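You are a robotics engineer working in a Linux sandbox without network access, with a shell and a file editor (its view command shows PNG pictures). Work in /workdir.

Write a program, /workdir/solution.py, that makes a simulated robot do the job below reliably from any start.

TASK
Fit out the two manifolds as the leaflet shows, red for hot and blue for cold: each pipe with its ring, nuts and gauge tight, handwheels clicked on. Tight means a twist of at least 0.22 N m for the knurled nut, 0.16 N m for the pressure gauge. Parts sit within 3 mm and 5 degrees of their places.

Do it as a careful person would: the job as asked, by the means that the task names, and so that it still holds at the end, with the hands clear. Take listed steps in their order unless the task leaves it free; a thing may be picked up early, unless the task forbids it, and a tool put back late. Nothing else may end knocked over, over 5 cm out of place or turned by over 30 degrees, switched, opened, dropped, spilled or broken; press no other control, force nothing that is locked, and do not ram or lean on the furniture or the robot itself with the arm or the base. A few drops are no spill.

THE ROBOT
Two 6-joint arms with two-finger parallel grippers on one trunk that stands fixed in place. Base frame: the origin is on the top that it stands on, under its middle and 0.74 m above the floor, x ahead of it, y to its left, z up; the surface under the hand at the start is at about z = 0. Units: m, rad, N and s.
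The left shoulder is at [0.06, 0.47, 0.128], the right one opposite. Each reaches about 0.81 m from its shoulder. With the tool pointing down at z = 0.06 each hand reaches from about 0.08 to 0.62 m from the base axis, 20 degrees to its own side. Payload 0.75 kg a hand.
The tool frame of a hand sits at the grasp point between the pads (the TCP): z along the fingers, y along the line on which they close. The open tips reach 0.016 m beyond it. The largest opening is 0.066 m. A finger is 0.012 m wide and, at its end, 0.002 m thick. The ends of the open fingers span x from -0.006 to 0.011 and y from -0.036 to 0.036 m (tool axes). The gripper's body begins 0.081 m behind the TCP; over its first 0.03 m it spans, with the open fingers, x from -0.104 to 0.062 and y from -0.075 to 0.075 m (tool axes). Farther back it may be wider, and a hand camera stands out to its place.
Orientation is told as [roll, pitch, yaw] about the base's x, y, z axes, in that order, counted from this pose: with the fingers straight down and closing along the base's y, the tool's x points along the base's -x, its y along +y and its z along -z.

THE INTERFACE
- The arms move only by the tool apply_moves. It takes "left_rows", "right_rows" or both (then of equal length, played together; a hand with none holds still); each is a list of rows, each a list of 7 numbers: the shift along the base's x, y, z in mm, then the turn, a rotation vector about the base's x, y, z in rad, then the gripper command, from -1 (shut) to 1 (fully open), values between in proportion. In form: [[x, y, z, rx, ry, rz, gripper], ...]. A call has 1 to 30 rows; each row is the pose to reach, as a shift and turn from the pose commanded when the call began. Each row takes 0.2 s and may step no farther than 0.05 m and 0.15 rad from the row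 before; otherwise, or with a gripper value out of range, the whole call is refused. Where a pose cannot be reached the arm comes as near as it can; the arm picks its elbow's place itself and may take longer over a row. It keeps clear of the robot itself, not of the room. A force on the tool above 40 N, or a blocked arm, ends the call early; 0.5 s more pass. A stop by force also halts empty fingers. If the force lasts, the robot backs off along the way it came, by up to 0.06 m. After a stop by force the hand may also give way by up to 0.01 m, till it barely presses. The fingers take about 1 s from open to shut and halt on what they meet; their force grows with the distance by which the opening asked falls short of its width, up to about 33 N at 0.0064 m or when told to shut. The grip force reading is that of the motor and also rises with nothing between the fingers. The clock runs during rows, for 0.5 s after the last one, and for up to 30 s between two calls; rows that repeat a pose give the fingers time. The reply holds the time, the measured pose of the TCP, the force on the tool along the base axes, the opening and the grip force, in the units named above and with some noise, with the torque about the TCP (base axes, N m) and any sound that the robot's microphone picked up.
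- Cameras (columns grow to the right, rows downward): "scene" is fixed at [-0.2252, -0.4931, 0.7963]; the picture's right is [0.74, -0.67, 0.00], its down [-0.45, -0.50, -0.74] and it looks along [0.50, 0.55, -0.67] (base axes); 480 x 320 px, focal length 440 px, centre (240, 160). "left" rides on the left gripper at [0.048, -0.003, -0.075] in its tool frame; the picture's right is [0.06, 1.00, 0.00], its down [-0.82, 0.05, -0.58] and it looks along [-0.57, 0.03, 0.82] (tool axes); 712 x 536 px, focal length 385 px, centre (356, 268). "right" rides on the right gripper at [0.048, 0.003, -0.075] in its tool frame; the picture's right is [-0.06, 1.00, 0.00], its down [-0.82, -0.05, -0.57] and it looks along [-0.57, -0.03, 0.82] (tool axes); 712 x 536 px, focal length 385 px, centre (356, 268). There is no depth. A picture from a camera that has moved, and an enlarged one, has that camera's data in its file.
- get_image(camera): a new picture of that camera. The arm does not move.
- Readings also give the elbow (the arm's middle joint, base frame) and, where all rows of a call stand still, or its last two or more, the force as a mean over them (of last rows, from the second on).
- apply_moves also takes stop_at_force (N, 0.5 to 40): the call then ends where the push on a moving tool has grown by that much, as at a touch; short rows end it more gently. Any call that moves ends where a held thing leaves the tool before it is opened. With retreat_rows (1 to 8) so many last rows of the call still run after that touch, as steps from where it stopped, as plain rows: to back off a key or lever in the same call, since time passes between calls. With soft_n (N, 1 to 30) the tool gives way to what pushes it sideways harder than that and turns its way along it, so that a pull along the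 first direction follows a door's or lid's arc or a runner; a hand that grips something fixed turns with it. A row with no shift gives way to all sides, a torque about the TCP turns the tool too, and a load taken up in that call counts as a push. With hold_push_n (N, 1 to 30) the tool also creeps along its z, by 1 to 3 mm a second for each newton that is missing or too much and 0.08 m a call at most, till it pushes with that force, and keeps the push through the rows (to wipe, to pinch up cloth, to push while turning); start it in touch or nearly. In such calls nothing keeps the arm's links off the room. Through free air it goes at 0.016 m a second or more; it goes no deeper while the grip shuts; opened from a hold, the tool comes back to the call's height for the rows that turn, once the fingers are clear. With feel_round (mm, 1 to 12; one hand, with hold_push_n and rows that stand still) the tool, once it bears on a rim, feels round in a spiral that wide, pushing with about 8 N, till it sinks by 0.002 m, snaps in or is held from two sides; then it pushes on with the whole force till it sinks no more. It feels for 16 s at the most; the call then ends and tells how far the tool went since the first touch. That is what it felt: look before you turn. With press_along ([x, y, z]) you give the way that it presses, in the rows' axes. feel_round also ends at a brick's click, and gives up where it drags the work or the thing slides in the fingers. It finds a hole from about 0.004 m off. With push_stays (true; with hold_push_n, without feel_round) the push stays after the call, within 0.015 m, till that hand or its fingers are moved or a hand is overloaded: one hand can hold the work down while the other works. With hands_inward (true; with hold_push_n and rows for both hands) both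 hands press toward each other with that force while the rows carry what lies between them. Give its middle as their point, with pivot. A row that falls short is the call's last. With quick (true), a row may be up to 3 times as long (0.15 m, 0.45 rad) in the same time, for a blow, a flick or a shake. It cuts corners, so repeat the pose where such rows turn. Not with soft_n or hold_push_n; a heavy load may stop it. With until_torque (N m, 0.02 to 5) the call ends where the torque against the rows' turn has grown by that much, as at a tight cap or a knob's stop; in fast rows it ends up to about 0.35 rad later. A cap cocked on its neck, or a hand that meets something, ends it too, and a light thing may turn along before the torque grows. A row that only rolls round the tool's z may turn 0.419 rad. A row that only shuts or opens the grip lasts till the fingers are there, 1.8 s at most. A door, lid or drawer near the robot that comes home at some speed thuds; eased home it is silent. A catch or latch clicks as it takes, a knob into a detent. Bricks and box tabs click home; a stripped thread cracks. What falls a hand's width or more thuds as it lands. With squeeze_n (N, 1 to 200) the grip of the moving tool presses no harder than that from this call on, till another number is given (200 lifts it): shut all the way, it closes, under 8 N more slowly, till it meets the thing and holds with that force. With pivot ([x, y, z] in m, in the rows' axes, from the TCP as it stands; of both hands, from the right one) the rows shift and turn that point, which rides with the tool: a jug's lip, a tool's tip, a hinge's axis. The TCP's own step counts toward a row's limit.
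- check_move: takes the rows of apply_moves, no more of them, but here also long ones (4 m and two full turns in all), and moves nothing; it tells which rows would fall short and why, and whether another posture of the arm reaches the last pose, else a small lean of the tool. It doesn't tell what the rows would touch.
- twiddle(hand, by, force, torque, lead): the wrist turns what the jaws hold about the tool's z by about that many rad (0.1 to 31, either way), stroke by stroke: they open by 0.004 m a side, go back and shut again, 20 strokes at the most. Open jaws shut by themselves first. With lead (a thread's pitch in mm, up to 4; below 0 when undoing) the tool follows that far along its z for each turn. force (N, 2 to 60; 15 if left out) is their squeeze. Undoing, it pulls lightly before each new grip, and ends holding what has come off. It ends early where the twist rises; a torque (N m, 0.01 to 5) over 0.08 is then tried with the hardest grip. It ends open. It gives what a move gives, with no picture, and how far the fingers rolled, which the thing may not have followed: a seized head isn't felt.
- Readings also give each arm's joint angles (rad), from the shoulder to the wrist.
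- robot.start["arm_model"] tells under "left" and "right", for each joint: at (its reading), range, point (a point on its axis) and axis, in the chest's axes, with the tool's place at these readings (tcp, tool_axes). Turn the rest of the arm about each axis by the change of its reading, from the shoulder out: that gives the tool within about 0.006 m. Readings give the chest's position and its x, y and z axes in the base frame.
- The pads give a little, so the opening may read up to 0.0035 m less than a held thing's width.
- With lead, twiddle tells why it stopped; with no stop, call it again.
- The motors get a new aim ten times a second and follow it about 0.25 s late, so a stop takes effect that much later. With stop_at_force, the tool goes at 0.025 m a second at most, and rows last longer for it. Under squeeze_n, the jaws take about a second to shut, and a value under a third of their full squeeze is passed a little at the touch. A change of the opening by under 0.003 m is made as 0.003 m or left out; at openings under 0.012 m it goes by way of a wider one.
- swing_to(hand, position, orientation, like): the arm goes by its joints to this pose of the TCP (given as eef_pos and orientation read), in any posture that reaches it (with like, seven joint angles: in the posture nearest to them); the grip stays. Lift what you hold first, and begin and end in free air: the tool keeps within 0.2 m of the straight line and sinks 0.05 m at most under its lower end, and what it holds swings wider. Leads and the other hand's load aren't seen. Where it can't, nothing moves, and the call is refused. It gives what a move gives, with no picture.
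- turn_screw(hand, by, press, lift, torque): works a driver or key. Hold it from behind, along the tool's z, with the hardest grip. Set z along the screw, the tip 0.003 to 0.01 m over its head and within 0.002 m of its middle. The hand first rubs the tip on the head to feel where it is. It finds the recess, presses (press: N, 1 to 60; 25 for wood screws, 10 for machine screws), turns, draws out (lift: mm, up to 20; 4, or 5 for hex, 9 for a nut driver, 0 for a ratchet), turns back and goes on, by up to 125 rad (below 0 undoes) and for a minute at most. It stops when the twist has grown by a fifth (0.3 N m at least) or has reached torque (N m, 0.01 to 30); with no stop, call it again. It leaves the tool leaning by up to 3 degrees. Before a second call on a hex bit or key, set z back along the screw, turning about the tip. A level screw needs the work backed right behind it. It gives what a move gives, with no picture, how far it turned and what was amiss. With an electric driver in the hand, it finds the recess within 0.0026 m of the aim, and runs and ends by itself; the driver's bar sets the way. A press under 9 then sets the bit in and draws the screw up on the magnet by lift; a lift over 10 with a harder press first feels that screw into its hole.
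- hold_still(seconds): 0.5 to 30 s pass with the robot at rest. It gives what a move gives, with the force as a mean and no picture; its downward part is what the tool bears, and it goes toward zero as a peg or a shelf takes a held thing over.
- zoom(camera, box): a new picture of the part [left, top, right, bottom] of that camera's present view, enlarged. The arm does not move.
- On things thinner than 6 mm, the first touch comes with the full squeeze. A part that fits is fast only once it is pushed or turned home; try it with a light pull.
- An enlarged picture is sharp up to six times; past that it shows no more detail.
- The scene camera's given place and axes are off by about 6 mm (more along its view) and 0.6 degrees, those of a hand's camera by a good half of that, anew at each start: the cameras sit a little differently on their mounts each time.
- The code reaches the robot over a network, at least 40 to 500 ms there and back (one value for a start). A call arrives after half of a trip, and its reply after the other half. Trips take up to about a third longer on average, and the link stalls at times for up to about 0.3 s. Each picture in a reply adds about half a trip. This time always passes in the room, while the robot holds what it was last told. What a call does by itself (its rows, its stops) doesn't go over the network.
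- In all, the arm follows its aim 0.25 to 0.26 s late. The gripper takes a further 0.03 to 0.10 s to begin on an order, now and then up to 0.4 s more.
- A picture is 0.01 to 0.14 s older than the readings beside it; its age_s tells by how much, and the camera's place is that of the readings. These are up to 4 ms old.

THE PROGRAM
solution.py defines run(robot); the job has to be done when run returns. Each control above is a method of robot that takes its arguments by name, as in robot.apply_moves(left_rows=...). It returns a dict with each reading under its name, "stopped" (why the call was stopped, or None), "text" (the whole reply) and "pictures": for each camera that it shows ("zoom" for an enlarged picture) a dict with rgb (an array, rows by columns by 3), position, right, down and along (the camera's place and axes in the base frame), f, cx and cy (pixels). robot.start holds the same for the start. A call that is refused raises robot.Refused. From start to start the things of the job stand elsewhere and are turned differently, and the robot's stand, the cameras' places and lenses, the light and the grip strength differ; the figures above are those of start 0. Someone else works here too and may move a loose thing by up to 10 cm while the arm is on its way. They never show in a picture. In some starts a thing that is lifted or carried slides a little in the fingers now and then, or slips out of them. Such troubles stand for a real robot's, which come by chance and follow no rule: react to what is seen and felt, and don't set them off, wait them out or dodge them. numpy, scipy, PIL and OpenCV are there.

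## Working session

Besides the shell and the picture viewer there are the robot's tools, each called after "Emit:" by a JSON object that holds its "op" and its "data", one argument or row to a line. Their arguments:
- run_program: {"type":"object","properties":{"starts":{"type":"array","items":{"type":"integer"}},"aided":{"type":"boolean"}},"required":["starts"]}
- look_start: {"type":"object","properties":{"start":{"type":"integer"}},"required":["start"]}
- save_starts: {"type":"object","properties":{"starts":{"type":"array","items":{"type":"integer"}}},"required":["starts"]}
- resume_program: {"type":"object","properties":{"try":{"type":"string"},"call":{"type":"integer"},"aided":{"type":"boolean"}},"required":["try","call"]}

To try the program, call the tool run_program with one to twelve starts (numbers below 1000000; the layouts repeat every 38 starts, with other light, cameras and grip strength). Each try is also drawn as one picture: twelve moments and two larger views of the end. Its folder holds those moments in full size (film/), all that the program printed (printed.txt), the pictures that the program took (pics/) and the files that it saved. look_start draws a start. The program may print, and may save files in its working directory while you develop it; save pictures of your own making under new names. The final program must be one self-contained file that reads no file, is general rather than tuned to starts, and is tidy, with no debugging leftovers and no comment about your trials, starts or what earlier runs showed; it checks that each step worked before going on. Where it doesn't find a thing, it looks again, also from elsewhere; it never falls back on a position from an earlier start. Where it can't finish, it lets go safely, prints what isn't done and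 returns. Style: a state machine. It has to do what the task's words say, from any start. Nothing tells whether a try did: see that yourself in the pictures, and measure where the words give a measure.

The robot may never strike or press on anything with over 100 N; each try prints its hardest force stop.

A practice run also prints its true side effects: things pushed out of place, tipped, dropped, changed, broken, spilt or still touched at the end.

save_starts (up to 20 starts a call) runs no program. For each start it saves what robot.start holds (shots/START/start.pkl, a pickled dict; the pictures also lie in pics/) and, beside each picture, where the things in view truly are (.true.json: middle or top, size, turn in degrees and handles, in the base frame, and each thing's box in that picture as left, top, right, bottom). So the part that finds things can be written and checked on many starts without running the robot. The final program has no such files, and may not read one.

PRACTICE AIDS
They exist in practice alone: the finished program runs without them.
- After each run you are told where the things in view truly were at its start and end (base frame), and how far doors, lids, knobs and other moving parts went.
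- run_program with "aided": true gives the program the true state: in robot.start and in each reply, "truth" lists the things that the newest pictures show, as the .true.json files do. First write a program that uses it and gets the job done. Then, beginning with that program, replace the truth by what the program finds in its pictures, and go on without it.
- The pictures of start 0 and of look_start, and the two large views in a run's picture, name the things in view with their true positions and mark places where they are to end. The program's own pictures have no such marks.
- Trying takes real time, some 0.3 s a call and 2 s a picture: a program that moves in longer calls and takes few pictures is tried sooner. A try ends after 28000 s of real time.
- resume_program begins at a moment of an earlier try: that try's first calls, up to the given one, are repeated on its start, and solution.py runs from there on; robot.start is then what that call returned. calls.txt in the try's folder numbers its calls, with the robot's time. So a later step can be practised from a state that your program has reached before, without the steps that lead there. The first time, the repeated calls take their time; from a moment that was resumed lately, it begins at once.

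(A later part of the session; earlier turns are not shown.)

```bash
cd /workdir; ls; cat build.sh; grep -n "MOST_LEAN\|sideways" -r src | head -20; cat dev/lean.py
```

```text
build
build.sh
dev
fallback_v4.py
pics
runs
shots
solution.py
src
src_old1
src_old2
src_v1
src_v10
src_v2
src_v3
src_v4
src_v5
src_v6
src_v7
src_v8
src_v9
start0
v
#!/bin/bash
# concatenates src/ into build/solution.py
cd /workdir; python - <<'P'
import glob
open('build/solution.py','w').write('\n\n\n'.join(open(f).read().strip('\n') for f in sorted(glob.glob('src/[0-8]*.py')))+'\n')
P
wc -l build/solution.py
src/40_arm.py:85:    MOST_LEAN, WARNINGS = 0.105, ('out of reach', 'leant on something')
src/40_arm.py:156:        """Whether the joints allow a pose, and the upper arm does not lean back sideways to where a wall may be."""
src/40_arm.py:158:        sideways = self.sign * self.lengths[0] * np.sin(min(q[1], 0)) * np.sin(q[0])
src/40_arm.py:160:        return bool(within and q[2] > self.crook + 0.3 + margin and sideways < self.MOST_LEAN)
"""ring grasps near the shoulder, planned with the present code: lean of the upper arm along the way"""
from drive import *
import re
class R: n=0;last={'time':0}
Tr.robot=R;os.environ['S']='choose'
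for run in sorted(sum((glob.glob(f'/workdir/runs/{g}') for g in sys.argv[1:]),[])):
    L=open(run+'/trace.txt').read().split('\n')
    for l,m in zip(L,L[1:]):
        k=re.match(r'   left \[(.*?)\] tilt (\S+)',m)
        if 'CHOOSE' in l and k and norm(np.array(k[1].split(),float)[:2]-(60,470))<215:
            job,st=loadjob(os.path.basename(run),int(l.split()[0]),R);job.use=lambda a:setattr(job,'arm',a)
            parts=[p for p in job.table.loose if p.kind is job.seat.kind and norm(p.at*1000-np.array(k[1].split(),float))<1];cost,plan=job.fetching(parts)
            if plan is None: print(run[14:],k[1],'NO PLAN');continue
            part,a,g=plan;path=Terrain(job.table).route(a,hover_over(g),finger_points(.037))
            qs=np.concatenate([np.linspace(x,y,10) for x,y in zip(path,path[1:])])
            print(run[14:],k[1],'tilt was',k[2],'now %.2f cost %.1f'%(tilt(g),cost),'lean %.0f'%(306*np.sin(np.minimum(qs[:,1],0))*np.sin(qs[:,0])).max(),'top %.0f'%(1000*ladder(a,g,HIGHEST)[-1][0]))
```

```bash
cd /workdir; cat src/40_arm.py
```

```text
# ---------------------------------------------------------------- arms

FINGER_TIP = np.array([[9, 0, 15.56], [-1.48, -0.09, 15.54]]) * MM
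FINGER_INNER = np.array([[-1.48, -0.09, 15.54], [-23.12, 6.01, -43.45]]) * MM
FINGER_OUTER = np.array([[7.84, 1.64, 17.37], [15.97, 18.78, -22.67]]) * MM
FINGER_TINT = np.array([1.055, 1, 0.97])
BASE_RADIUS, TURRET_RADIUS, MAST = 0.105, 0.065, (0 * Z, Z, 0.052)


class Halt(Exception):
    """A move or a step did not get to its end."""


class HandCamera:
    """Knows where the camera sits on its gripper, and its colour cast; the fingers in a picture tell both."""

    def __init__(self, sign, picture, tool, opening):
        view = View(picture)
        place = np.array([0.048, -0.00285 * sign, -0.075])
        self.given_axes = tool[:3, :3].T @ view.given[:3, :3]
        self.information = np.diag([0.01] * 3 + [0.1] * 3)
        self.evidence = self.information @ np.r_[place, 0, 0, 0]
        self.read_tool(view, tool)
        right, along = unit(np.array([0.06 * sign, 0.998, 0])), unit(np.array([-0.574, 0.0345 * sign, 0.818]))
        axes = Rotation.from_matrix(np.array([right, np.cross(along, right), along]).T).as_matrix()
        self.mount = self.measure_mount(view, inverse(pose(axes, place)), opening)
        self.mask_fingers(view, opening)
        self.sample = view
        fingers = view.rgb[:330][cv2.erode(1 - view.free, np.ones((25, 25), np.uint8))[:330] > 0].mean(0)
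        self.balance = FINGER_TINT * fingers[1] / fingers

    @staticmethod
    def measure_mount(view, tool, opening):
        fingers = Shape()
        for side in (1, -1):
            for edge, outward, count, ends in ((FINGER_TIP, Y * side, 8, (0.15, 0.85)),
                                               (FINGER_INNER, Y * side, 30, (0.03, 1)),
                                               (FINGER_OUTER, -X, 30, (0.04, 1))):
                a, b = (edge + Y * opening / 2) * (1, side, 1)
                fingers.line(a + ends[0] * (b - a), a + ends[1] * (b - a), outward, LIGHT, count)
        points, _, normals = view.project(tool, fingers.fixed)
        light = cv2.GaussianBlur(np.log(view.rgb.sum(2) + 25), (0, 0), 1.5)
        slopes = np.dstack([cv2.Sobel(light, -1, 1, 0), cv2.Sobel(light, -1, 0, 1)]) / 8
        shifts = grid(*[np.arange(-14, 14.1, 0.8) * MM] * 3)
        scores = sum(np.clip(-view.sample(slopes, view.pixel(point + shifts @ tool[:3, :3].T)) @ normal, -0.05, 0.1)
                     for point, normal in zip(points, normals))
        spread, fits = lever(inverse(tool)) @ np.diag([6 * MM] * 3 + [0.01] * 3), []
        for _ in range(6):
            best = shifts[scores.argmax()]
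            scores[norm(shifts - best) < 2 * MM] = -np.inf
            start = np.linalg.solve(spread, np.r_[best, 0, 0, 0])
            fits.append(view.fit(fingers, tool, spread, (6, 5, 4, 3, 2, 2, 2, 2), start=start))
        return inverse(max(fits, key=lambda fit: fit.found).T)

    def read_tool(self, view, last):
        """The tool's pose as the motors read it when the picture was taken, 'last' being their reading before that.

        The camera's given place is offset both in the tool's axes and in the base's; all pictures so far tell how.
        """
        axes, place = view.given[:3, :3] @ self.given_axes.T, view.given[:3, 3]
        J = np.c_[axes, np.eye(3)]
        self.information = self.information + J.T @ J
        self.evidence = self.evidence + J.T @ (place - last[:3, 3])
        return pose(axes, place - J @ np.linalg.solve(self.information, self.evidence))

    def mask_fingers(self, view, opening):
        shoulder = FINGER_OUTER[0] + 0.7 * (FINGER_OUTER[1] - FINGER_OUTER[0])
        root = FINGER_INNER[0] + 1.3 * (FINGER_INNER[1] - FINGER_INNER[0])
        outline = np.array([root, *FINGER_TIP[::-1], FINGER_OUTER[0], shoulder, shoulder + 0.2 * Y, root + 0.2 * Y])
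        for side in (1, -1):
            pixels = view.pixel(carry(inverse(self.mount), (outline + Y * opening / 2) * (1, side, 1)))
            cv2.fillPoly(view.free, [np.round(pixels).astype(np.int32)], 0)
        view.free = cv2.erode(view.free, np.ones((9, 9), np.uint8))


class Arm:
    """One arm. Poses are true ones; joint angles are as read, mirrored so that both arms have the same formulas.

    'errors' holds what the readings miss: six joint offsets, the sag of four joints and the shoulder's shift.
    'aim' is the commanded joint angles. Weight and friction leave each joint off its aim by a lag: one when its
    angle rises and one when it falls, each growing with the joint's load.
    """
    ERROR_SPREAD = np.array([0.025, 0.03, 0.03, 0.06, 0.06, 0.06, 0.05, 0.08, 0.15, 0.15, 0.003, 0.003, 0.003])
    LOW, HIGH = np.array([-2.9, -1.7, 0.25, -1.3, 0.2, -2.92]), np.array([2.9, 1.12, 3.0, 1.3, 2.12, 2.92])
    MOST_LEAN, WARNINGS = 0.105, ('out of reach', 'leant on something')
    LAGS = np.array([[-3.2, 0, -2.8, -2.8, -3.7, -3.8], [3, 34.4, 14.7, 3.5, 4, 3.5]]) / 1000
    LAGS_PER_LOAD = np.array([[0, 31, 0, 65, 50, 0], [0, 81, 0, 65, 45, 0]]) / 1000

    def __init__(self, robot, side):
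        self.robot, self.side, self.sign = robot, side, 1 if side == 'left' else -1
        model, chest = robot.start['arm_model'][side], np.array(robot.start['chest position'])
        points, at = np.array(model['point']) + chest, model['at']
        self.shoulder, upper = points[1], points[3] - points[1]
        self.lengths = norm(upper), norm(points[5] - points[3]), norm(model['tcp'] + chest - points[5])
        self.crook = np.arctan2(upper @ about_z(at[0] * np.sign(model['axis'][0][2]))[:, 0], upper[2]) - at[1]
        self.errors, self.slack, self.slack_at = np.zeros(13), np.zeros(6), np.zeros(6)
        self.grip, self.doubt, self.adrift, self.clicked = 1.0, np.zeros(6), True, False
        self.take(robot.start)
        self.aim = self.q.copy()
        self.camera = HandCamera(self.sign, robot.start['pictures'][side], self.forward(self.q), self.opening)

    # -- kinematics

    def chain(self, q):
        """Each joint's place and axis, and the tool's pose."""
        heading = about_z(q[0])
        forearm = heading @ about_y(q[1] + q[2])
        rolled = forearm @ about_z(q[3])
        axes = rolled @ about_y(q[4]) @ about_z(q[5])
        elbow = self.shoulder + self.lengths[0] * (heading @ about_y(q[1] + self.crook))[:, 2]
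        wrist = elbow + self.lengths[1] * forearm[:, 2]
        return (np.array([self.shoulder, self.shoulder, elbow, wrist, wrist, wrist]),
                np.array([Z, heading[:, 1], heading[:, 1], forearm[:, 2], rolled[:, 1], axes[:, 2]]),
                pose(axes, wrist + self.lengths[2] * axes[:, 2]))

    def forward(self, q):
        return self.chain(q)[2]

    def backward(self, T):
        upper, fore, hand = self.lengths
        wrist = T[:3, 3] - hand * T[:3, 2] - self.shoulder
        bend = np.arccos(np.clip((wrist @ wrist - upper ** 2 - fore ** 2) / (2 * upper * fore), -1, 1))
        rise = np.arctan2(norm(wrist[:2]), wrist[2]) - np.arctan2(fore * np.sin(bend), upper + fore * np.cos(bend))
        heading = np.arctan2(wrist[1], wrist[0])
        W = (about_z(heading) @ about_y(rise + bend)).T @ T[:3, :3]
        flip = 1 if W[0, 2] >= 0 else -1
        return np.array([heading, rise - self.crook, bend + self.crook, np.arctan2(flip * W[1, 2], flip * W[0, 2]),
                         flip * np.arccos(np.clip(W[2, 2], -1, 1)), np.arctan2(flip * W[2, 1], -flip * W[2, 0])])

    def loads(self, q):
        """For each joint, the lever of the weight that it bears, less its usual value."""
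        places, axes, tool = self.chain(q)
        masses = places[3] + np.outer([0.3, 0.4, 1, 1], carry(tool, (-0.01, 0, -0.1)) - places[3])
        return np.r_[0, (np.cross(masses - places[1:5], -Z) * axes[1:5]).sum(1) - (0.35, 0.25, 0, 0), 0]

    def modelled(self, q):
        """The tool's pose by the error model, and how each of the errors nudges it."""
        loads = self.loads(q)
        places, axes, tool = self.chain(q + self.errors[:6] + np.r_[0, self.errors[6:10], 0] * loads)
        turns = np.c_[np.cross(axes, tool[:3, 3] - places) @ tool[:3, :3], axes @ tool[:3, :3]]
        effects = np.r_[turns, turns[1:5] * loads[1:5, None], np.c_[tool[:3, :3], np.zeros((3, 3))]]
        return shifted(tool, self.errors[10:]), effects.T

    def tool(self, q=None):
        """The tool's true pose: the model's, with what the last sight of the plate nearby left unexplained."""
        q = self.q if q is None else q
        return self.modelled(q)[0] @ nudge(self.slack * np.exp(-(norm(q - self.slack_at) / 0.7) ** 2))

    def joints(self, T):
        q = wanted = self.backward(T)
        for _ in range(4):
            q = q + wrap(wanted - self.backward(self.tool(q)))
        return q

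    def reaches(self, T, margin=0.0):
        """Whether the joints allow a pose, and the upper arm does not lean back sideways to where a wall may be."""
        q = self.backward(T) - self.errors[:6]
        sideways = self.sign * self.lengths[0] * np.sin(min(q[1], 0)) * np.sin(q[0])
        within = np.all((q > self.LOW + margin) & (q < self.HIGH - margin))
        return bool(within and q[2] > self.crook + 0.3 + margin and sideways < self.MOST_LEAN)

    # -- motion

    def take(self, reply):
        axes = Rotation.from_euler('xyz', reply[self.side + '_orientation']).as_matrix() @ DOWN
        self.q = self.backward(pose(axes, reply[self.side + '_eef_pos']))
        self.opening, self.push = reply[self.side + '_grip_width'], reply[self.side + '_wrist_force'][2]
        self.twist, self.posture = -axes[:, 2] @ reply[self.side + '_wrist_torque'], reply[self.side + '_joint angles']
        self.clicked |= 'snap' in reply['text']
        return reply

    def band(self, q):
        """How far each joint comes to rest from its aim when it rises and when it falls."""
        return self.LAGS + self.LAGS_PER_LOAD * self.loads(q)

    def anchor(self):
        """In free air, commands the aim outright if a stop has left it in doubt."""
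        if self.adrift:
            T = self.forward(self.aim)
            angles = Rotation.from_matrix(T[:3, :3] @ DOWN).as_euler('xyz')
            try:
                self.take(self.robot.swing_to(hand=self.side, position=T[:3, 3].tolist(), orientation=angles.tolist(),
                                              like=list(self.posture)))
                self.doubt, self.adrift = np.zeros(6), False
            except self.robot.Refused:
                self.lose_aim(self.q - self.band(self.q).mean(0))

    def lose_aim(self, guess):
        self.aim, self.adrift = guess, True
        self.doubt = self.doubt + np.array([0.008, 0.02, 0.015, 0.008, 0.008, 0.02]) ** 2

    def learn(self, goal, travel):
        """A Kalman filter that corrects the aim by where the joints that moved have come to rest."""
        moved, surprise = abs(travel) > 0.015, self.q - goal
        self.doubt = self.doubt + moved * (0.0003 ** 2 + 0.1 * np.maximum(surprise ** 2 - 0.012 ** 2, 0))
        gain = moved * self.doubt / (self.doubt + 0.0035 ** 2)
        self.aim, self.doubt = self.aim + gain * surprise, self.doubt * (1 - gain)

    def steps(self, a, b):
        """The poses from one set of joint angles to the next, each within a row's limits of the one before."""
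        widest, count = 0.4 if np.array_equal(a[:5], b[:5]) else 0.145, 1
        while True:
            poses = [self.forward(q) for q in np.linspace(a, b, count + 1)]
            gaps = np.array([gap(A, B) for A, B in zip(poses, poses[1:])])
            shift, swing = norm(gaps[:, :3]).max(), norm(gaps[:, 3:]).max()
            worst = max(shift / 0.047, swing / widest, abs(b - a).max() / count / 0.4)
            if worst <= 1:
                return poses[1:]
            count = int(count * worst) + 1

    def send(self, aims, **options):
        """Commands joint aims. Raises Halt at a warning, and at any stop but one on the torque that was asked for."""
        poses = [self.forward(self.aim)] + [T for a, b in zip([self.aim] + aims, aims) for T in self.steps(a, b)]
        for first in range(0, len(poses) - 1, 30):
            origin = poses[first]
            rows = [np.r_[(T - origin)[:3, 3] / MM, rotvec(T[:3, :3] @ origin[:3, :3].T), self.grip].tolist()
                    for T in poses[first + 1:first + 31]]
            reply = self.take(self.robot.apply_moves(**{self.side + '_rows': rows}, **options))
            trouble = reply['stopped'] or ', '.join(words for words in self.WARNINGS if words in reply['text'])
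            if trouble:
                break
        self.aim = aims[-1].copy()
        if 'torque grew' in trouble:
            self.lose_aim(np.r_[self.aim[:5], self.q[5] - 0.02])
        elif trouble:
            self.lose_aim(self.q - self.band(self.q).mean(0))
            raise Halt(trouble)
        return reply

    def follow(self, path, rest=False, touch=False):
        """Moves through joint angles, aiming beyond them by the lags. With 'rest' it then takes the strain off.

        Friction best holds a joint still when it is aimed midway between its lags.
        Unless the tool may 'touch' something, where it ends is checked, and tells more about the aim.
        """
        q, aim, travel, aims = self.q, self.aim, np.zeros(6), []
        for goal in path:
            rising, falling = self.band(goal)
            step = np.where(abs(goal - q) > np.where(travel, 0.0008, 0.0013), goal - q, 0)
            aim = np.select([step > 0, step < 0, travel == 0],
                            [goal - rising, goal - falling, q - (rising + falling) / 2], aim)
            q, travel = q + step, np.where(step * travel < 0, step, travel + step)
            aims.append(aim)
        if rest:
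            aims += [aim, aim, aim + (q - self.band(q).mean(0) - aim) * (0, 0.6, 0.5, 0, 0, 0)]
        reply = self.send(aims)
        if not touch:
            if norm((self.forward(q) - self.forward(self.q))[:3, 3]) > 0.03:
                self.lose_aim(self.q - self.band(self.q).mean(0))
                raise Halt('the arm fell short')
            self.learn(q, travel)
        return reply

    def relax(self):
        """Aims at where the arm is, so that it neither presses nor creeps."""
        self.send([self.q - self.band(self.q).mean(0)])

    def roll(self, angle, pace=0.39, **options):
        angles = np.linspace(self.aim[5], angle, int(abs(angle - self.aim[5]) / pace) + 2)[1:]
        return self.send([np.r_[self.aim[:5], each] for each in angles], **options)

    def straight(self, T, pace=0.03, since=None):
        """The joint path along a straight line to T, at 'pace' a row and slower at its end."""
        q = self.q if since is None else since
        start, end = self.tool(q), self.joints(T)
        count = int(max(norm(T[:3, 3] - start[:3, 3]) / pace, abs(end - q).max() / 0.13)) + 1
        shares = np.r_[np.arange(1, count), count - 0.25, count] / count
        swing = rotvec(T[:3, :3] @ start[:3, :3].T)
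        return [self.joints(pose(turn(swing * share) @ start[:3, :3], start[:3, 3] + share * (T[:3, 3] - start[:3, 3])))
                for share in shares]

    def glide(self, T, pace=0.03, **options):
        return self.follow(self.straight(T, pace), **options)

    def settle(self, T, point=np.zeros(3), within=0.6 * MM, **options):
        """Brings a point that rides with the tool to where it is with the tool at T, by a few small moves."""
        goal = T
        for count in range(5):
            miss = carry(self.tool(), point) - carry(T, point)
            if norm(miss * (1, 1, 0.5)) < within and norm(gap(self.tool(), T)[3:]) < 0.07:
                break
            goal = shifted(goal, -0.4 * (count > 1) * np.clip(miss, -0.004, (0.004, 0.004, 0.001)))
            self.glide(goal, 0.01, **options)

    def ask_opening(self, opening):
        """The fingers go there during the next move."""
        self.grip = float(np.clip(2 * opening / FULL_OPENING - 1, -1, 1))

    def open(self, opening):
        self.ask_opening(opening)
        self.send([self.aim])

    def shut(self, squeeze=200):
        self.ask_opening(0)
        self.send([self.aim], squeeze_n=squeeze)

    def look(self):
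        view = View(self.robot.get_image(camera=self.side)['pictures'][self.side], self.camera.balance)
        self.camera.mask_fingers(view, self.opening)
        self.q = self.backward(self.camera.read_tool(view, self.forward(self.q)))
        view.arm, view.q = self, self.q
        return locate(view)


def locate(view):
    """Gives a picture its 'eye', the true pose of the camera that took it, as far as that is known by now."""
    view.eye = view.arm.tool(view.q) @ view.arm.camera.mount
    return view
```

```bash
cd /workdir; python dev/lean.py '031_*' '033_*' '036_*' '037_*' '039_*' 2>&1 | tail -40 || true; cd dev; python lean.py '031_*' '033_*' '036_*' '037_*' '039_*' 2>&1 | tail -40
```

```text
031_start5 259.8 465.5 44.0 tilt was 0.00 now 0.00 cost 0.3 lean 23 top 319
033_start1 184.3 329.0 4.5 tilt was 0.20 now 0.20 cost 1.2 lean 106 top 320
033_start17 198.1 331.0 4.5 tilt was 0.20 now 0.00 cost 0.7 lean 94 top 320
033_start18 94.5 321.1 4.5 tilt was 0.20 now 0.20 cost 0.7 lean 100 top 320
033_start19 130.5 323.4 4.5 tilt was 0.20 now 0.20 cost 0.7 lean 106 top 320
033_start21 227.8 374.2 4.5 tilt was 0.00 now 0.00 cost 0.5 lean 82 top 320
033_start24 186.4 379.5 4.5 tilt was 0.00 now 0.00 cost 0.9 lean 104 top 320
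033_start28 225.9 448.9 4.5 tilt was 0.00 now 0.00 cost 0.4 lean 38 top 320
033_start4 233.5 462.6 4.5 tilt was 0.00 now 0.00 cost 1.0 lean 33 top 320
033_start6 214.6 492.9 4.5 tilt was 0.20 now 0.20 cost 0.6 lean 0 top 320
033_start6 261.7 430.4 4.5 tilt was 0.20 now 0.20 cost 0.8 lean 40 top 320
033_start7 259.2 417.6 44.0 tilt was 0.00 now 0.00 cost 0.4 lean 32 top 319
036_start17 198.0 329.2 4.5 tilt was 0.00 now 0.00 cost 0.8 lean 104 top 320
036_start38 216.1 366.4 4.5 tilt was 0.00 now 0.00 cost 0.5 lean 100 top 320
036_start38 99.3 284.0 4.5 tilt was 0.20 now 0.20 cost 0.5 lean 109 top 320
036_start40 265.7 417.6 44.0 tilt was 0.00 now 0.00 cost 0.4 lean 31 top 319
036_start40 247.9 504.3 4.5 tilt was 0.00 now 0.00 cost 0.4 lean 29 top 320
036_start41 239.5 424.3 4.5 tilt was 0.00 now 0.00 cost 0.5 lean 47 top 320
036_start43 259.9 466.2 44.0 tilt was 0.00 now 0.00 cost 0.3 lean 9 top 319
036_start69 190.9 336.0 4.5 tilt was 0.00 now 0.00 cost 0.7 lean 105 top 320
036_start73 97.4 305.5 4.5 tilt was 0.00 now 0.20 cost 0.6 lean 104 top 320
036_start74 212.2 397.8 4.5 tilt was 0.00 now 0.00 cost 0.5 lean 76 top 320
036_start75 231.2 466.3 4.5 tilt was 0.00 now 0.00 cost 0.6 lean 27 top 320
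037_start17 195.6 330.7 4.5 tilt was 0.00 now 0.00 cost 0.8 lean 105 top 320
037_start18 94.6 318.1 4.5 tilt was 0.20 now 0.20 cost 0.7 lean 102 top 320
037_start55 196.0 330.7 4.5 tilt was 0.00 now 0.00 cost 0.8 lean 104 top 320
037_start56 92.7 318.5 4.5 tilt was 0.20 now 0.20 cost 0.6 lean 102 top 320
037_start57 131.0 322.0 4.5 tilt was 0.20 now 0.20 cost 0.8 lean 107 top 320
037_start59 227.2 377.3 4.5 tilt was 0.00 now 0.00 cost 0.5 lean 82 top 320
037_start65 263.7 467.2 44.0 tilt was 0.00 now 0.00 cost 0.3 lean 2 top 319
037_start65 138.2 320.2 4.5 tilt was 0.00 now 0.20 cost 0.5 lean 105 top 320
037_start65 147.9 602.7 4.5 tilt was 0.00 now 0.00 cost 0.9 lean 11 top 320
039_start18 94.7 318.2 4.5 tilt was 0.20 now 0.20 cost 0.7 lean 101 top 320
039_start57 130.9 322.8 4.5 tilt was 0.20 now 0.20 cost 0.8 lean 106 top 320
039_start65 263.4 467.4 44.0 tilt was 0.00 now 0.00 cost 0.3 lean 2 top 319
039_start65 137.6 321.1 4.5 tilt was 0.20 now 0.20 cost 0.5 lean 105 top 320
039_start65 147.8 603.1 4.5 tilt was 0.00 now 0.00 cost 0.9 lean 10 top 320
039_start76 217.8 366.4 4.5 tilt was 0.00 now 0.00 cost 0.6 lean 83 top 320
039_start76 102.2 284.2 4.5 tilt was 0.20 now 0.20 cost 0.6 lean 109 top 320
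039_start77 183.2 326.8 4.5 tilt was 0.00 now 0.00 cost 0.8 lean 106 top 320
031_start5 259.8 465.5 44.0 tilt was 0.00 now 0.00 cost 0.3 lean 23 top 319
033_start1 184.3 329.0 4.5 tilt was 0.20 now 0.20 cost 1.2 lean 106 top 320
033_start17 198.1 331.0 4.5 tilt was 0.20 now 0.00 cost 0.7 lean 94 top 320
033_start18 94.5 321.1 4.5 tilt was 0.20 now 0.20 cost 0.7 lean 100 top 320
033_start19 130.5 323.4 4.5 tilt was 0.20 now 0.20 cost 0.7 lean 106 top 320
033_start21 227.8 374.2 4.5 tilt was 0.00 now 0.00 cost 0.5 lean 82 top 320
033_start24 186.4 379.5 4.5 tilt was 0.00 now 0.00 cost 0.9 lean 104 top 320
033_start28 225.9 448.9 4.5 tilt was 0.00 now 0.00 cost 0.4 lean 38 top 320
033_start4 233.5 462.6 4.5 tilt was 0.00 now 0.00 cost 1.0 lean 33 top 320
033_start6 214.6 492.9 4.5 tilt was 0.20 now 0.20 cost 0.6 lean 0 top 320
033_start6 261.7 430.4 4.5 tilt was 0.20 now 0.20 cost 0.8 lean 40 top 320
033_start7 259.2 417.6 44.0 tilt was 0.00 now 0.00 cost 0.4 lean 32 top 319
036_start17 198.0 329.2 4.5 tilt was 0.00 now 0.00 cost 0.8 lean 104 top 320
036_start38 216.1 366.4 4.5 tilt was 0.00 now 0.00 cost 0.5 lean 100 top 320
036_start38 99.3 284.0 4.5 tilt was 0.20 now 0.20 cost 0.5 lean 109 top 320
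036_start40 265.7 417.6 44.0 tilt was 0.00 now 0.00 cost 0.4 lean 31 top 319
036_start40 247.9 504.3 4.5 tilt was 0.00 now 0.00 cost 0.4 lean 29 top 320
036_start41 239.5 424.3 4.5 tilt was 0.00 now 0.00 cost 0.5 lean 47 top 320
036_start43 259.9 466.2 44.0 tilt was 0.00 now 0.00 cost 0.3 lean 9 top 319
036_start69 190.9 336.0 4.5 tilt was 0.00 now 0.00 cost 0.7 lean 105 top 320
036_start73 97.4 305.5 4.5 tilt was 0.00 now 0.20 cost 0.6 lean 104 top 320
036_start74 212.2 397.8 4.5 tilt was 0.00 now 0.00 cost 0.5 lean 76 top 320
036_start75 231.2 466.3 4.5 tilt was 0.00 now 0.00 cost 0.6 lean 27 top 320
037_start17 195.6 330.7 4.5 tilt was 0.00 now 0.00 cost 0.8 lean 105 top 320
037_start18 94.6 318.1 4.5 tilt was 0.20 now 0.20 cost 0.7 lean 102 top 320
037_start55 196.0 330.7 4.5 tilt was 0.00 now 0.00 cost 0.8 lean 104 top 320
037_start56 92.7 318.5 4.5 tilt was 0.20 now 0.20 cost 0.6 lean 102 top 320
037_start57 131.0 322.0 4.5 tilt was 0.20 now 0.20 cost 0.8 lean 107 top 320
037_start59 227.2 377.3 4.5 tilt was 0.00 now 0.00 cost 0.5 lean 82 top 320
037_start65 263.7 467.2 44.0 tilt was 0.00 now 0.00 cost 0.3 lean 2 top 319
037_start65 138.2 320.2 4.5 tilt was 0.00 now 0.20 cost 0.5 lean 105 top 320
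037_start65 147.9 602.7 4.5 tilt was 0.00 now 0.00 cost 0.9 lean 11 top 320
039_start18 94.7 318.2 4.5 tilt was 0.20 now 0.20 cost 0.7 lean 101 top 320
039_start57 130.9 322.8 4.5 tilt was 0.20 now 0.20 cost 0.8 lean 106 top 320
039_start65 263.4 467.4 44.0 tilt was 0.00 now 0.00 cost 0.3 lean 2 top 319
039_start65 137.6 321.1 4.5 tilt was 0.20 now 0.20 cost 0.5 lean 105 top 320
039_start65 147.8 603.1 4.5 tilt was 0.00 now 0.00 cost 0.9 lean 10 top 320
039_start76 217.8 366.4 4.5 tilt was 0.00 now 0.00 cost 0.6 lean 83 top 320
039_start76 102.2 284.2 4.5 tilt was 0.20 now 0.20 cost 0.6 lean 109 top 320
039_start77 183.2 326.8 4.5 tilt was 0.00 now 0.00 cost 0.8 lean 106 top 320
```

```bash
cd /workdir; cat src/60_plan.py
```

```text
# ---------------------------------------------------------------- planning

PINCH, TIPS = np.array([3.5, 0, 11]) * MM, 0.016
BODY = np.r_[grid(np.linspace(-0.104, 0.062, 15), np.linspace(-0.075, 0.075, 13), [-0.079]),
             grid(np.linspace(-0.104, 0.062, 5), np.linspace(-0.075, 0.075, 5), [-0.111]),
             grid([0.04, 0.068], [-0.022, 0, 0.022], [-0.066, -0.09])]
LINK = 0.035 * np.r_[np.eye(3), -np.eye(3)]
HAND_BALLS = np.array([(2, 4, 4, 18), (-29, 7, -74, 27), (2, 12, -54, 37)]) * MM
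STEEPEST, HOVER, HIGHEST, RELAY_COST = 1.05, 0.045, 0.32, 2.5
HOLD_ANGLES = np.arange(-15, 16) * 0.2


@functools.lru_cache(32)
def finger_points(opening):
    """Points on both fingers, in the tool's frame; t is how many mm behind the tips they lie."""
    one = np.vstack([grid(np.linspace(max(-1.5 - 0.37 * t, -25), min(9 + 0.2 * t, 22), 3),
                          (0.1 * t, min(2 + 0.42 * t, 9 + 0.25 * t)), [-t])
                     for t in (0, 5, 10, 16, 24, 33, 43, 54, 66, 80)])
    one = one * MM + (0, opening / 2, TIPS)
    return np.r_[one, one * (1, -1, 1)]


def part_points(kind, hold):
    rim = CIRCLE[::3] * kind.radius
    return carry(hold, np.r_[rim + kind.half * Z, rim - kind.half * Z])


def hold_at(kind, angle):
    """The pose in the tool of a part that is held with its axis at that angle to the fingers."""
    return pose(about_y(angle) @ DOWN, PINCH) @ pose(at=-kind.pinch * Z)


def tilt(tool):
    return lean(-tool[:3, 2])


def parking(arm):
    return pose(DOWN, arm.shoulder * (1, 1, 0) + (0.28, -0.03 * arm.sign, 0.3))


def hover_over(tool):
    return shifted(tool, HOVER * unit(Z - tool[:3, 2]))


def raised(tool, rise, aside=0.0):
    """The pose so much higher, and drawn back until the camera sees a pipe so far 'aside' of the held part."""
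    ahead = tool[:3, 0] * (1, 1, 0)
    return shifted(tool, rise * Z - (aside and aside + 0.025 * tool[2, 0]) * ahead / (ahead @ ahead))


def leeway(arm, tool, opening):
    """How much nearer the arm would let its fingers come to its own base or to the mast."""
    one = HAND_BALLS[:, :3] + Y * max(opening, 0.037) / 2
    balls = carry(tool, [one, one * (1, -1, 1)])
    return min((norm(balls - centre) - HAND_BALLS[:, 3]).min() - radius
               for centre, radius in (((*arm.shoulder[:2], 0.054), 0.105), (0.042 * Z, 0.049)))


def ladder(arm, T, top):
    """Joint angles that lift the tool from T to that height, drawing it in or out where the arm needs that."""
    rungs = []
    while T[2, 3] < top - 0.002:
        T = shifted(T, min(0.012 + 0.006 * len(rungs), 0.028, top - T[2, 3]) * Z)
        outward = unit((T[:3, 3] - arm.shoulder) * (1, 1, 0))
        choices = (shifted(T, k * MM * outward) for k in (0, -5, 5, -10, 10, -20, 20, -35, 35))
        T = next((choice for choice in choices if arm.reaches(choice)), None)
        if T is None:
            break
        rungs.append((T[2, 3], arm.joints(T)))
    return rungs


class Terrain:
    """A height map, and the poses and routes that keep a hand clear of it."""
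    MARGINS = np.array([-3, -1, 0, 1, 2, 3, 5, 7, 10])

    def __init__(self, table, but=None, spare=None):
        self.table, self.heights = table, table.heights(but, spare)
        heights = np.where(self.heights > 0, self.heights, np.float32(-1))
        self.layers = np.array([(cv2.dilate if k > 0 else cv2.erode)(heights, disc(abs(k))) + k * table.CELL
                                for k in self.MARGINS.tolist()])

    def clearance(self, points):
        i, j = self.table.cell(points).T
        return np.r_[-6, self.MARGINS][(points[:, 2] > self.layers[:, i, j]).all(1).sum()] * self.table.CELL

    def crowding(self, arm, tool, fingers, passing=False):
        """Near 0 with room to spare, 4 at a touch, more in a collision. Fingers need more room in passing."""
        q = arm.backward(tool)
        places = arm.chain(q)[0]
        corner = arm.shoulder + 0.3 * (about_z(q[0]) @ about_y(q[1]))[:, 2]
        links = np.r_[np.linspace(places[2], places[3], 7), [carry(tool, -0.15 * Z), corner]]
        body = np.r_[carry(tool, BODY), (links[:, None] + LINK).reshape(-1, 3)]
        fingers = carry(tool, fingers)
        wide = min(self.clearance(body), body[:, 2].min())
        if passing:
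            return 4 * np.exp(-min(wide, self.clearance(fingers), fingers[:, 2].min()) / 0.007)
        return 4 * np.exp(-np.array([wide / 0.007, self.clearance(fingers) / 0.003])).sum()

    def route(self, arm, goal, fingers):
        """The joint path to a pose: straight up, across at the lowest height with room, straight down."""
        start = arm.tool()
        ups, downs = ([(T[2, 3], q)] + ladder(arm, T, HIGHEST) for T, q in ((start, arm.q), (goal, arm.joints(goal))))
        best = np.inf, None
        for height in np.arange(min(start[2, 3], goal[2, 3]), HIGHEST + 0.05, 0.025):
            up, down = ([q for _, q in rungs[:1 + sum(z < height - 0.004 for z, _ in rungs)]] for rungs in (ups, downs))
            span = abs((down[-1] - up[-1]) * (1, 1, 1, 0.5, 0.5, 0.2)).max()
            swing = np.linspace(up[-1], down[-1], int(span / 0.04) + 2)
            cost = sum(self.crowding(arm, arm.forward(q + arm.errors[:6]), fingers, True) - 0.054 for q in swing)
            if cost + 3 * height < best[0]:
                best = cost + 3 * height, up[1:] + up[-1:] + down[-1:] + down[::-1]
            if cost < 0.1:
                break
        return best[1]

    def rate(self, arm, tool, opening, *above):
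        """The cost of working at a pose that is reached from the poses 'above'."""
        if tilt(tool) > STEEPEST or not (arm.reaches(tool, 0.06) and all(arm.reaches(T, 0.04) for T in above)):
            return np.inf
        q, fingers = arm.backward(tool), finger_points(opening)
        stretch = max(0.95 - min(arm.backward(T)[2] for T in (tool, *above)), 0) / 0.3
        failures = sum(norm(gap(tool, other) * (30, 30, 30, 1, 1, 1)) < 0.5 for other in self.table.failed)
        crowding = max(self.crowding(arm, T, fingers) + 4 * np.exp(-leeway(arm, T, opening) / 0.006)
                       for T in (tool, above[0]))
        roll = 0.03 * q[5] ** 2 + 3 * max(abs(q[5]) - 2.5, 0)
        return crowding + 1.5 * failures + 0.8 * tilt(tool) ** 2 + stretch ** 2 + roll

    def close_ups(self, arm, place):
        """Two poses from which to look down at a place from close by, about a quarter turn apart."""
        tools = [pose(about_z(spin) @ about_y(angle) @ DOWN, place) @ pose(at=(0.025, 0, -0.075))
                 for spin in SPINS for angle in (-0.4, 0, 0.4)]
        chosen = []
        for cost, tool in sorted(((self.rate(arm, T, FULL_OPENING, T), T) for T in tools), key=lambda item: item[0]):
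            if cost < 3 and len(chosen) < 2 and all(abs(tool[:3, 1] @ other[:3, 1]) < 0.4 for other in chosen):
                chosen.append(tool)
        return chosen

    def grasps(self, arm, part, angles=HOLD_ANGLES):
        """For each angle in the hand, the cheapest way to take a part: cost, tool pose and the part's pose in it."""
        kind, found = part.kind, []
        floor = self.table.floor(part.at)
        for angle in angles:
            best = np.inf, None, None
            for flip, spin in itertools.product((np.eye(3), DOWN)[:1 + kind.two_way], SPINS):
                T = part.T @ pose(flip @ about_z(spin))
                tool = T @ inverse(hold_at(kind, angle))
                if tilt(tool) < STEEPEST and abs(tool[2, 1]) < 0.2:
                    lift = max(floor + MM - carry(tool, finger_points(kind.opening))[:, 2].min(), 0)
                    tool = shifted(tool, lift * Z)
                    cost = self.rate(arm, tool, kind.opening, hover_over(tool)) + (lift / 0.004) ** 2
                    if cost < best[0]:
                        best = cost, tool, inverse(tool) @ T
            if best[0] < np.inf:
                found.append(best)
        return found

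    def placing(self, arm, kind, hold, middle, rise, aside):
        """The cheapest way to bring a held part down, its z up and its middle at a place: cost and tool pose."""
        tools = [pose(about_z(spin), middle) @ inverse(hold) for spin in SPINS]
        return min(((self.rate(arm, tool, kind.opening, raised(tool, rise, aside), raised(tool, rise)), tool)
                    for tool in tools), key=lambda item: item[0])

    def clearings(self, mounter):
        """Free places on the table where the mounting arm can take a part from straight above, the best first."""
        room = cv2.distanceTransform((self.heights == 0).astype(np.uint8), cv2.DIST_L2, 5).ravel() * self.table.CELL
        cells = self.table.cells
        reach = norm((cells - mounter.shoulder)[:, :2])
        worth = np.minimum(room, 0.06) - 0.05 * norm(cells - self.table.calibration.plate[:3, 3])
        worth[(reach < 0.25) | (reach > 0.53) | (cells[:, 0] < 0.1) | (room < 0.035)] = -1
        places = []
        while len(places) < 12 and worth.max() > -1:
            places.append(cells[worth.argmax()])
            worth[norm(cells - places[-1]) < 0.05] = -1
        return places

    def righting(self, arm, part):
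        """What it costs, beyond the usual, to take a part that lies on its side so that it can be stood upright."""
        costs = [cost for cost, _, hold in self.grasps(arm, part, HOLD_ANGLES[abs(HOLD_ANGLES) < STEEPEST])
                 if carry(inverse(hold), BODY)[:, 2].min() > 0.005 - part.kind.half]
        return np.clip(min(costs, default=np.inf) - 2, 0, 2 * RELAY_COST)

    def setting_down(self, arm, part, hold, places, mounter):
        """The cheapest way to put a held part in a clearing, best more upright than it lay: cost and tool pose."""
        kind, least, best = part.kind, np.inf, None
        for angle, height, *_ in kind.rests:
            righted = pose(about_y(angle * np.sign(hold[0, 2])) @ hold[:3, :3], hold[:3, 3])
            gain = lean(part.axis) - angle
            if gain < -0.3 or tilt(righted) > STEEPEST:
                continue
            for (rank, place), spin in itertools.product(enumerate(places), SPINS):
                cost = 0.1 * rank + RELAY_COST * (angle + (angle > 0 and gain < 0.3))
                if cost + 0.8 * tilt(righted) ** 2 + 0.5 * (rank > 0) > least:
                    break
                tool = pose(about_z(spin), place + height * Z) @ inverse(righted)
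                cost += self.rate(arm, tool, kind.opening, raised(tool, HOVER))
                if 0 < angle < 2 and cost < least:
                    cost += self.righting(mounter, Part(kind, tool @ hold))
                if cost < least:
                    least, best = cost, tool
        return least, best


class Scout:
    """Picks the poses from which a hand's camera shows most of what has not been seen well yet."""

    def __init__(self, table, arms):
        self.table, self.cells = table, grid(np.arange(0, 0.72, 0.025), np.arange(-0.5, 0.8, 0.025), [0])
        self.lookouts = {arm: self.find_lookouts(arm) for arm in arms}
        self.shown = {arm: np.array([quality(arm.camera.sample, T @ arm.camera.mount, self.cells)
                                     for T in self.lookouts[arm]], np.float32) for arm in arms}
        self.focus(np.zeros(3), 1)

    @staticmethod
    def find_lookouts(arm):
        found = []
        for heading, reach, pitch, roll in grid(np.radians(np.arange(-75, 16, 15)) * arm.sign, [0.24, 0.32, 0.4, 0.47],
                                                [-0.3, 0, 0.3], [-2.6, -1.5, 0, 1.5, 2.6]):
            T = pose(about_z(heading) @ about_y(-pitch) @ about_z(roll) @ DOWN,
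                     arm.shoulder * (1, 1, 0) + about_z(heading) @ (reach, 0, 0.28))
            if arm.reaches(T, 0.1):
                found.append(T)
        return found

    def focus(self, centre, radius):
        """Forgets the pictures so far, and wants to see the table around a place."""
        self.need = 1 / (1 + (norm((self.cells - centre)[:, :2]) / radius) ** 4)
        self.centre, self.radius, self.views, self.used, self.rounds = centre, radius, [], 0, 0

    def covers(self, places):
        """Whether the places are in the area that is searched, which widens round by round."""
        return norm((places - self.centre)[..., :2]) < min(2 * self.radius, 0.46) + 0.025 * self.rounds

    def best(self, arm, terrain, need):
        """The gain and the pose of the arm's best lookout that is clear of the terrain."""
        gains = self.shown[arm] @ need
        for k, T in enumerate(self.lookouts[arm]):
            gains[k] *= 1 - 0.03 * abs(arm.backward(T) - arm.q).sum()
            gains[k] *= all(view.arm is not arm or norm(gap(view.eye, T @ arm.camera.mount) * (8, 8, 8, 1, 1, 1)) > 0.4
                            for view in self.views)
        for k in np.argsort(-gains):
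            if terrain.crowding(arm, self.lookouts[arm][k], finger_points(FULL_OPENING), True) < 0.3:
                return gains[k], self.lookouts[arm][k]
        raise Halt('no lookout is clear')

    def note(self, view):
        self.views.append(view)
        shown = ~hidden(self.cells + 0.015 * Z, view.eye[:3, 3], self.table.rods())
        self.need *= 1 - 0.6 * shown * np.minimum(quality(view, view.eye, self.cells), 1)
```

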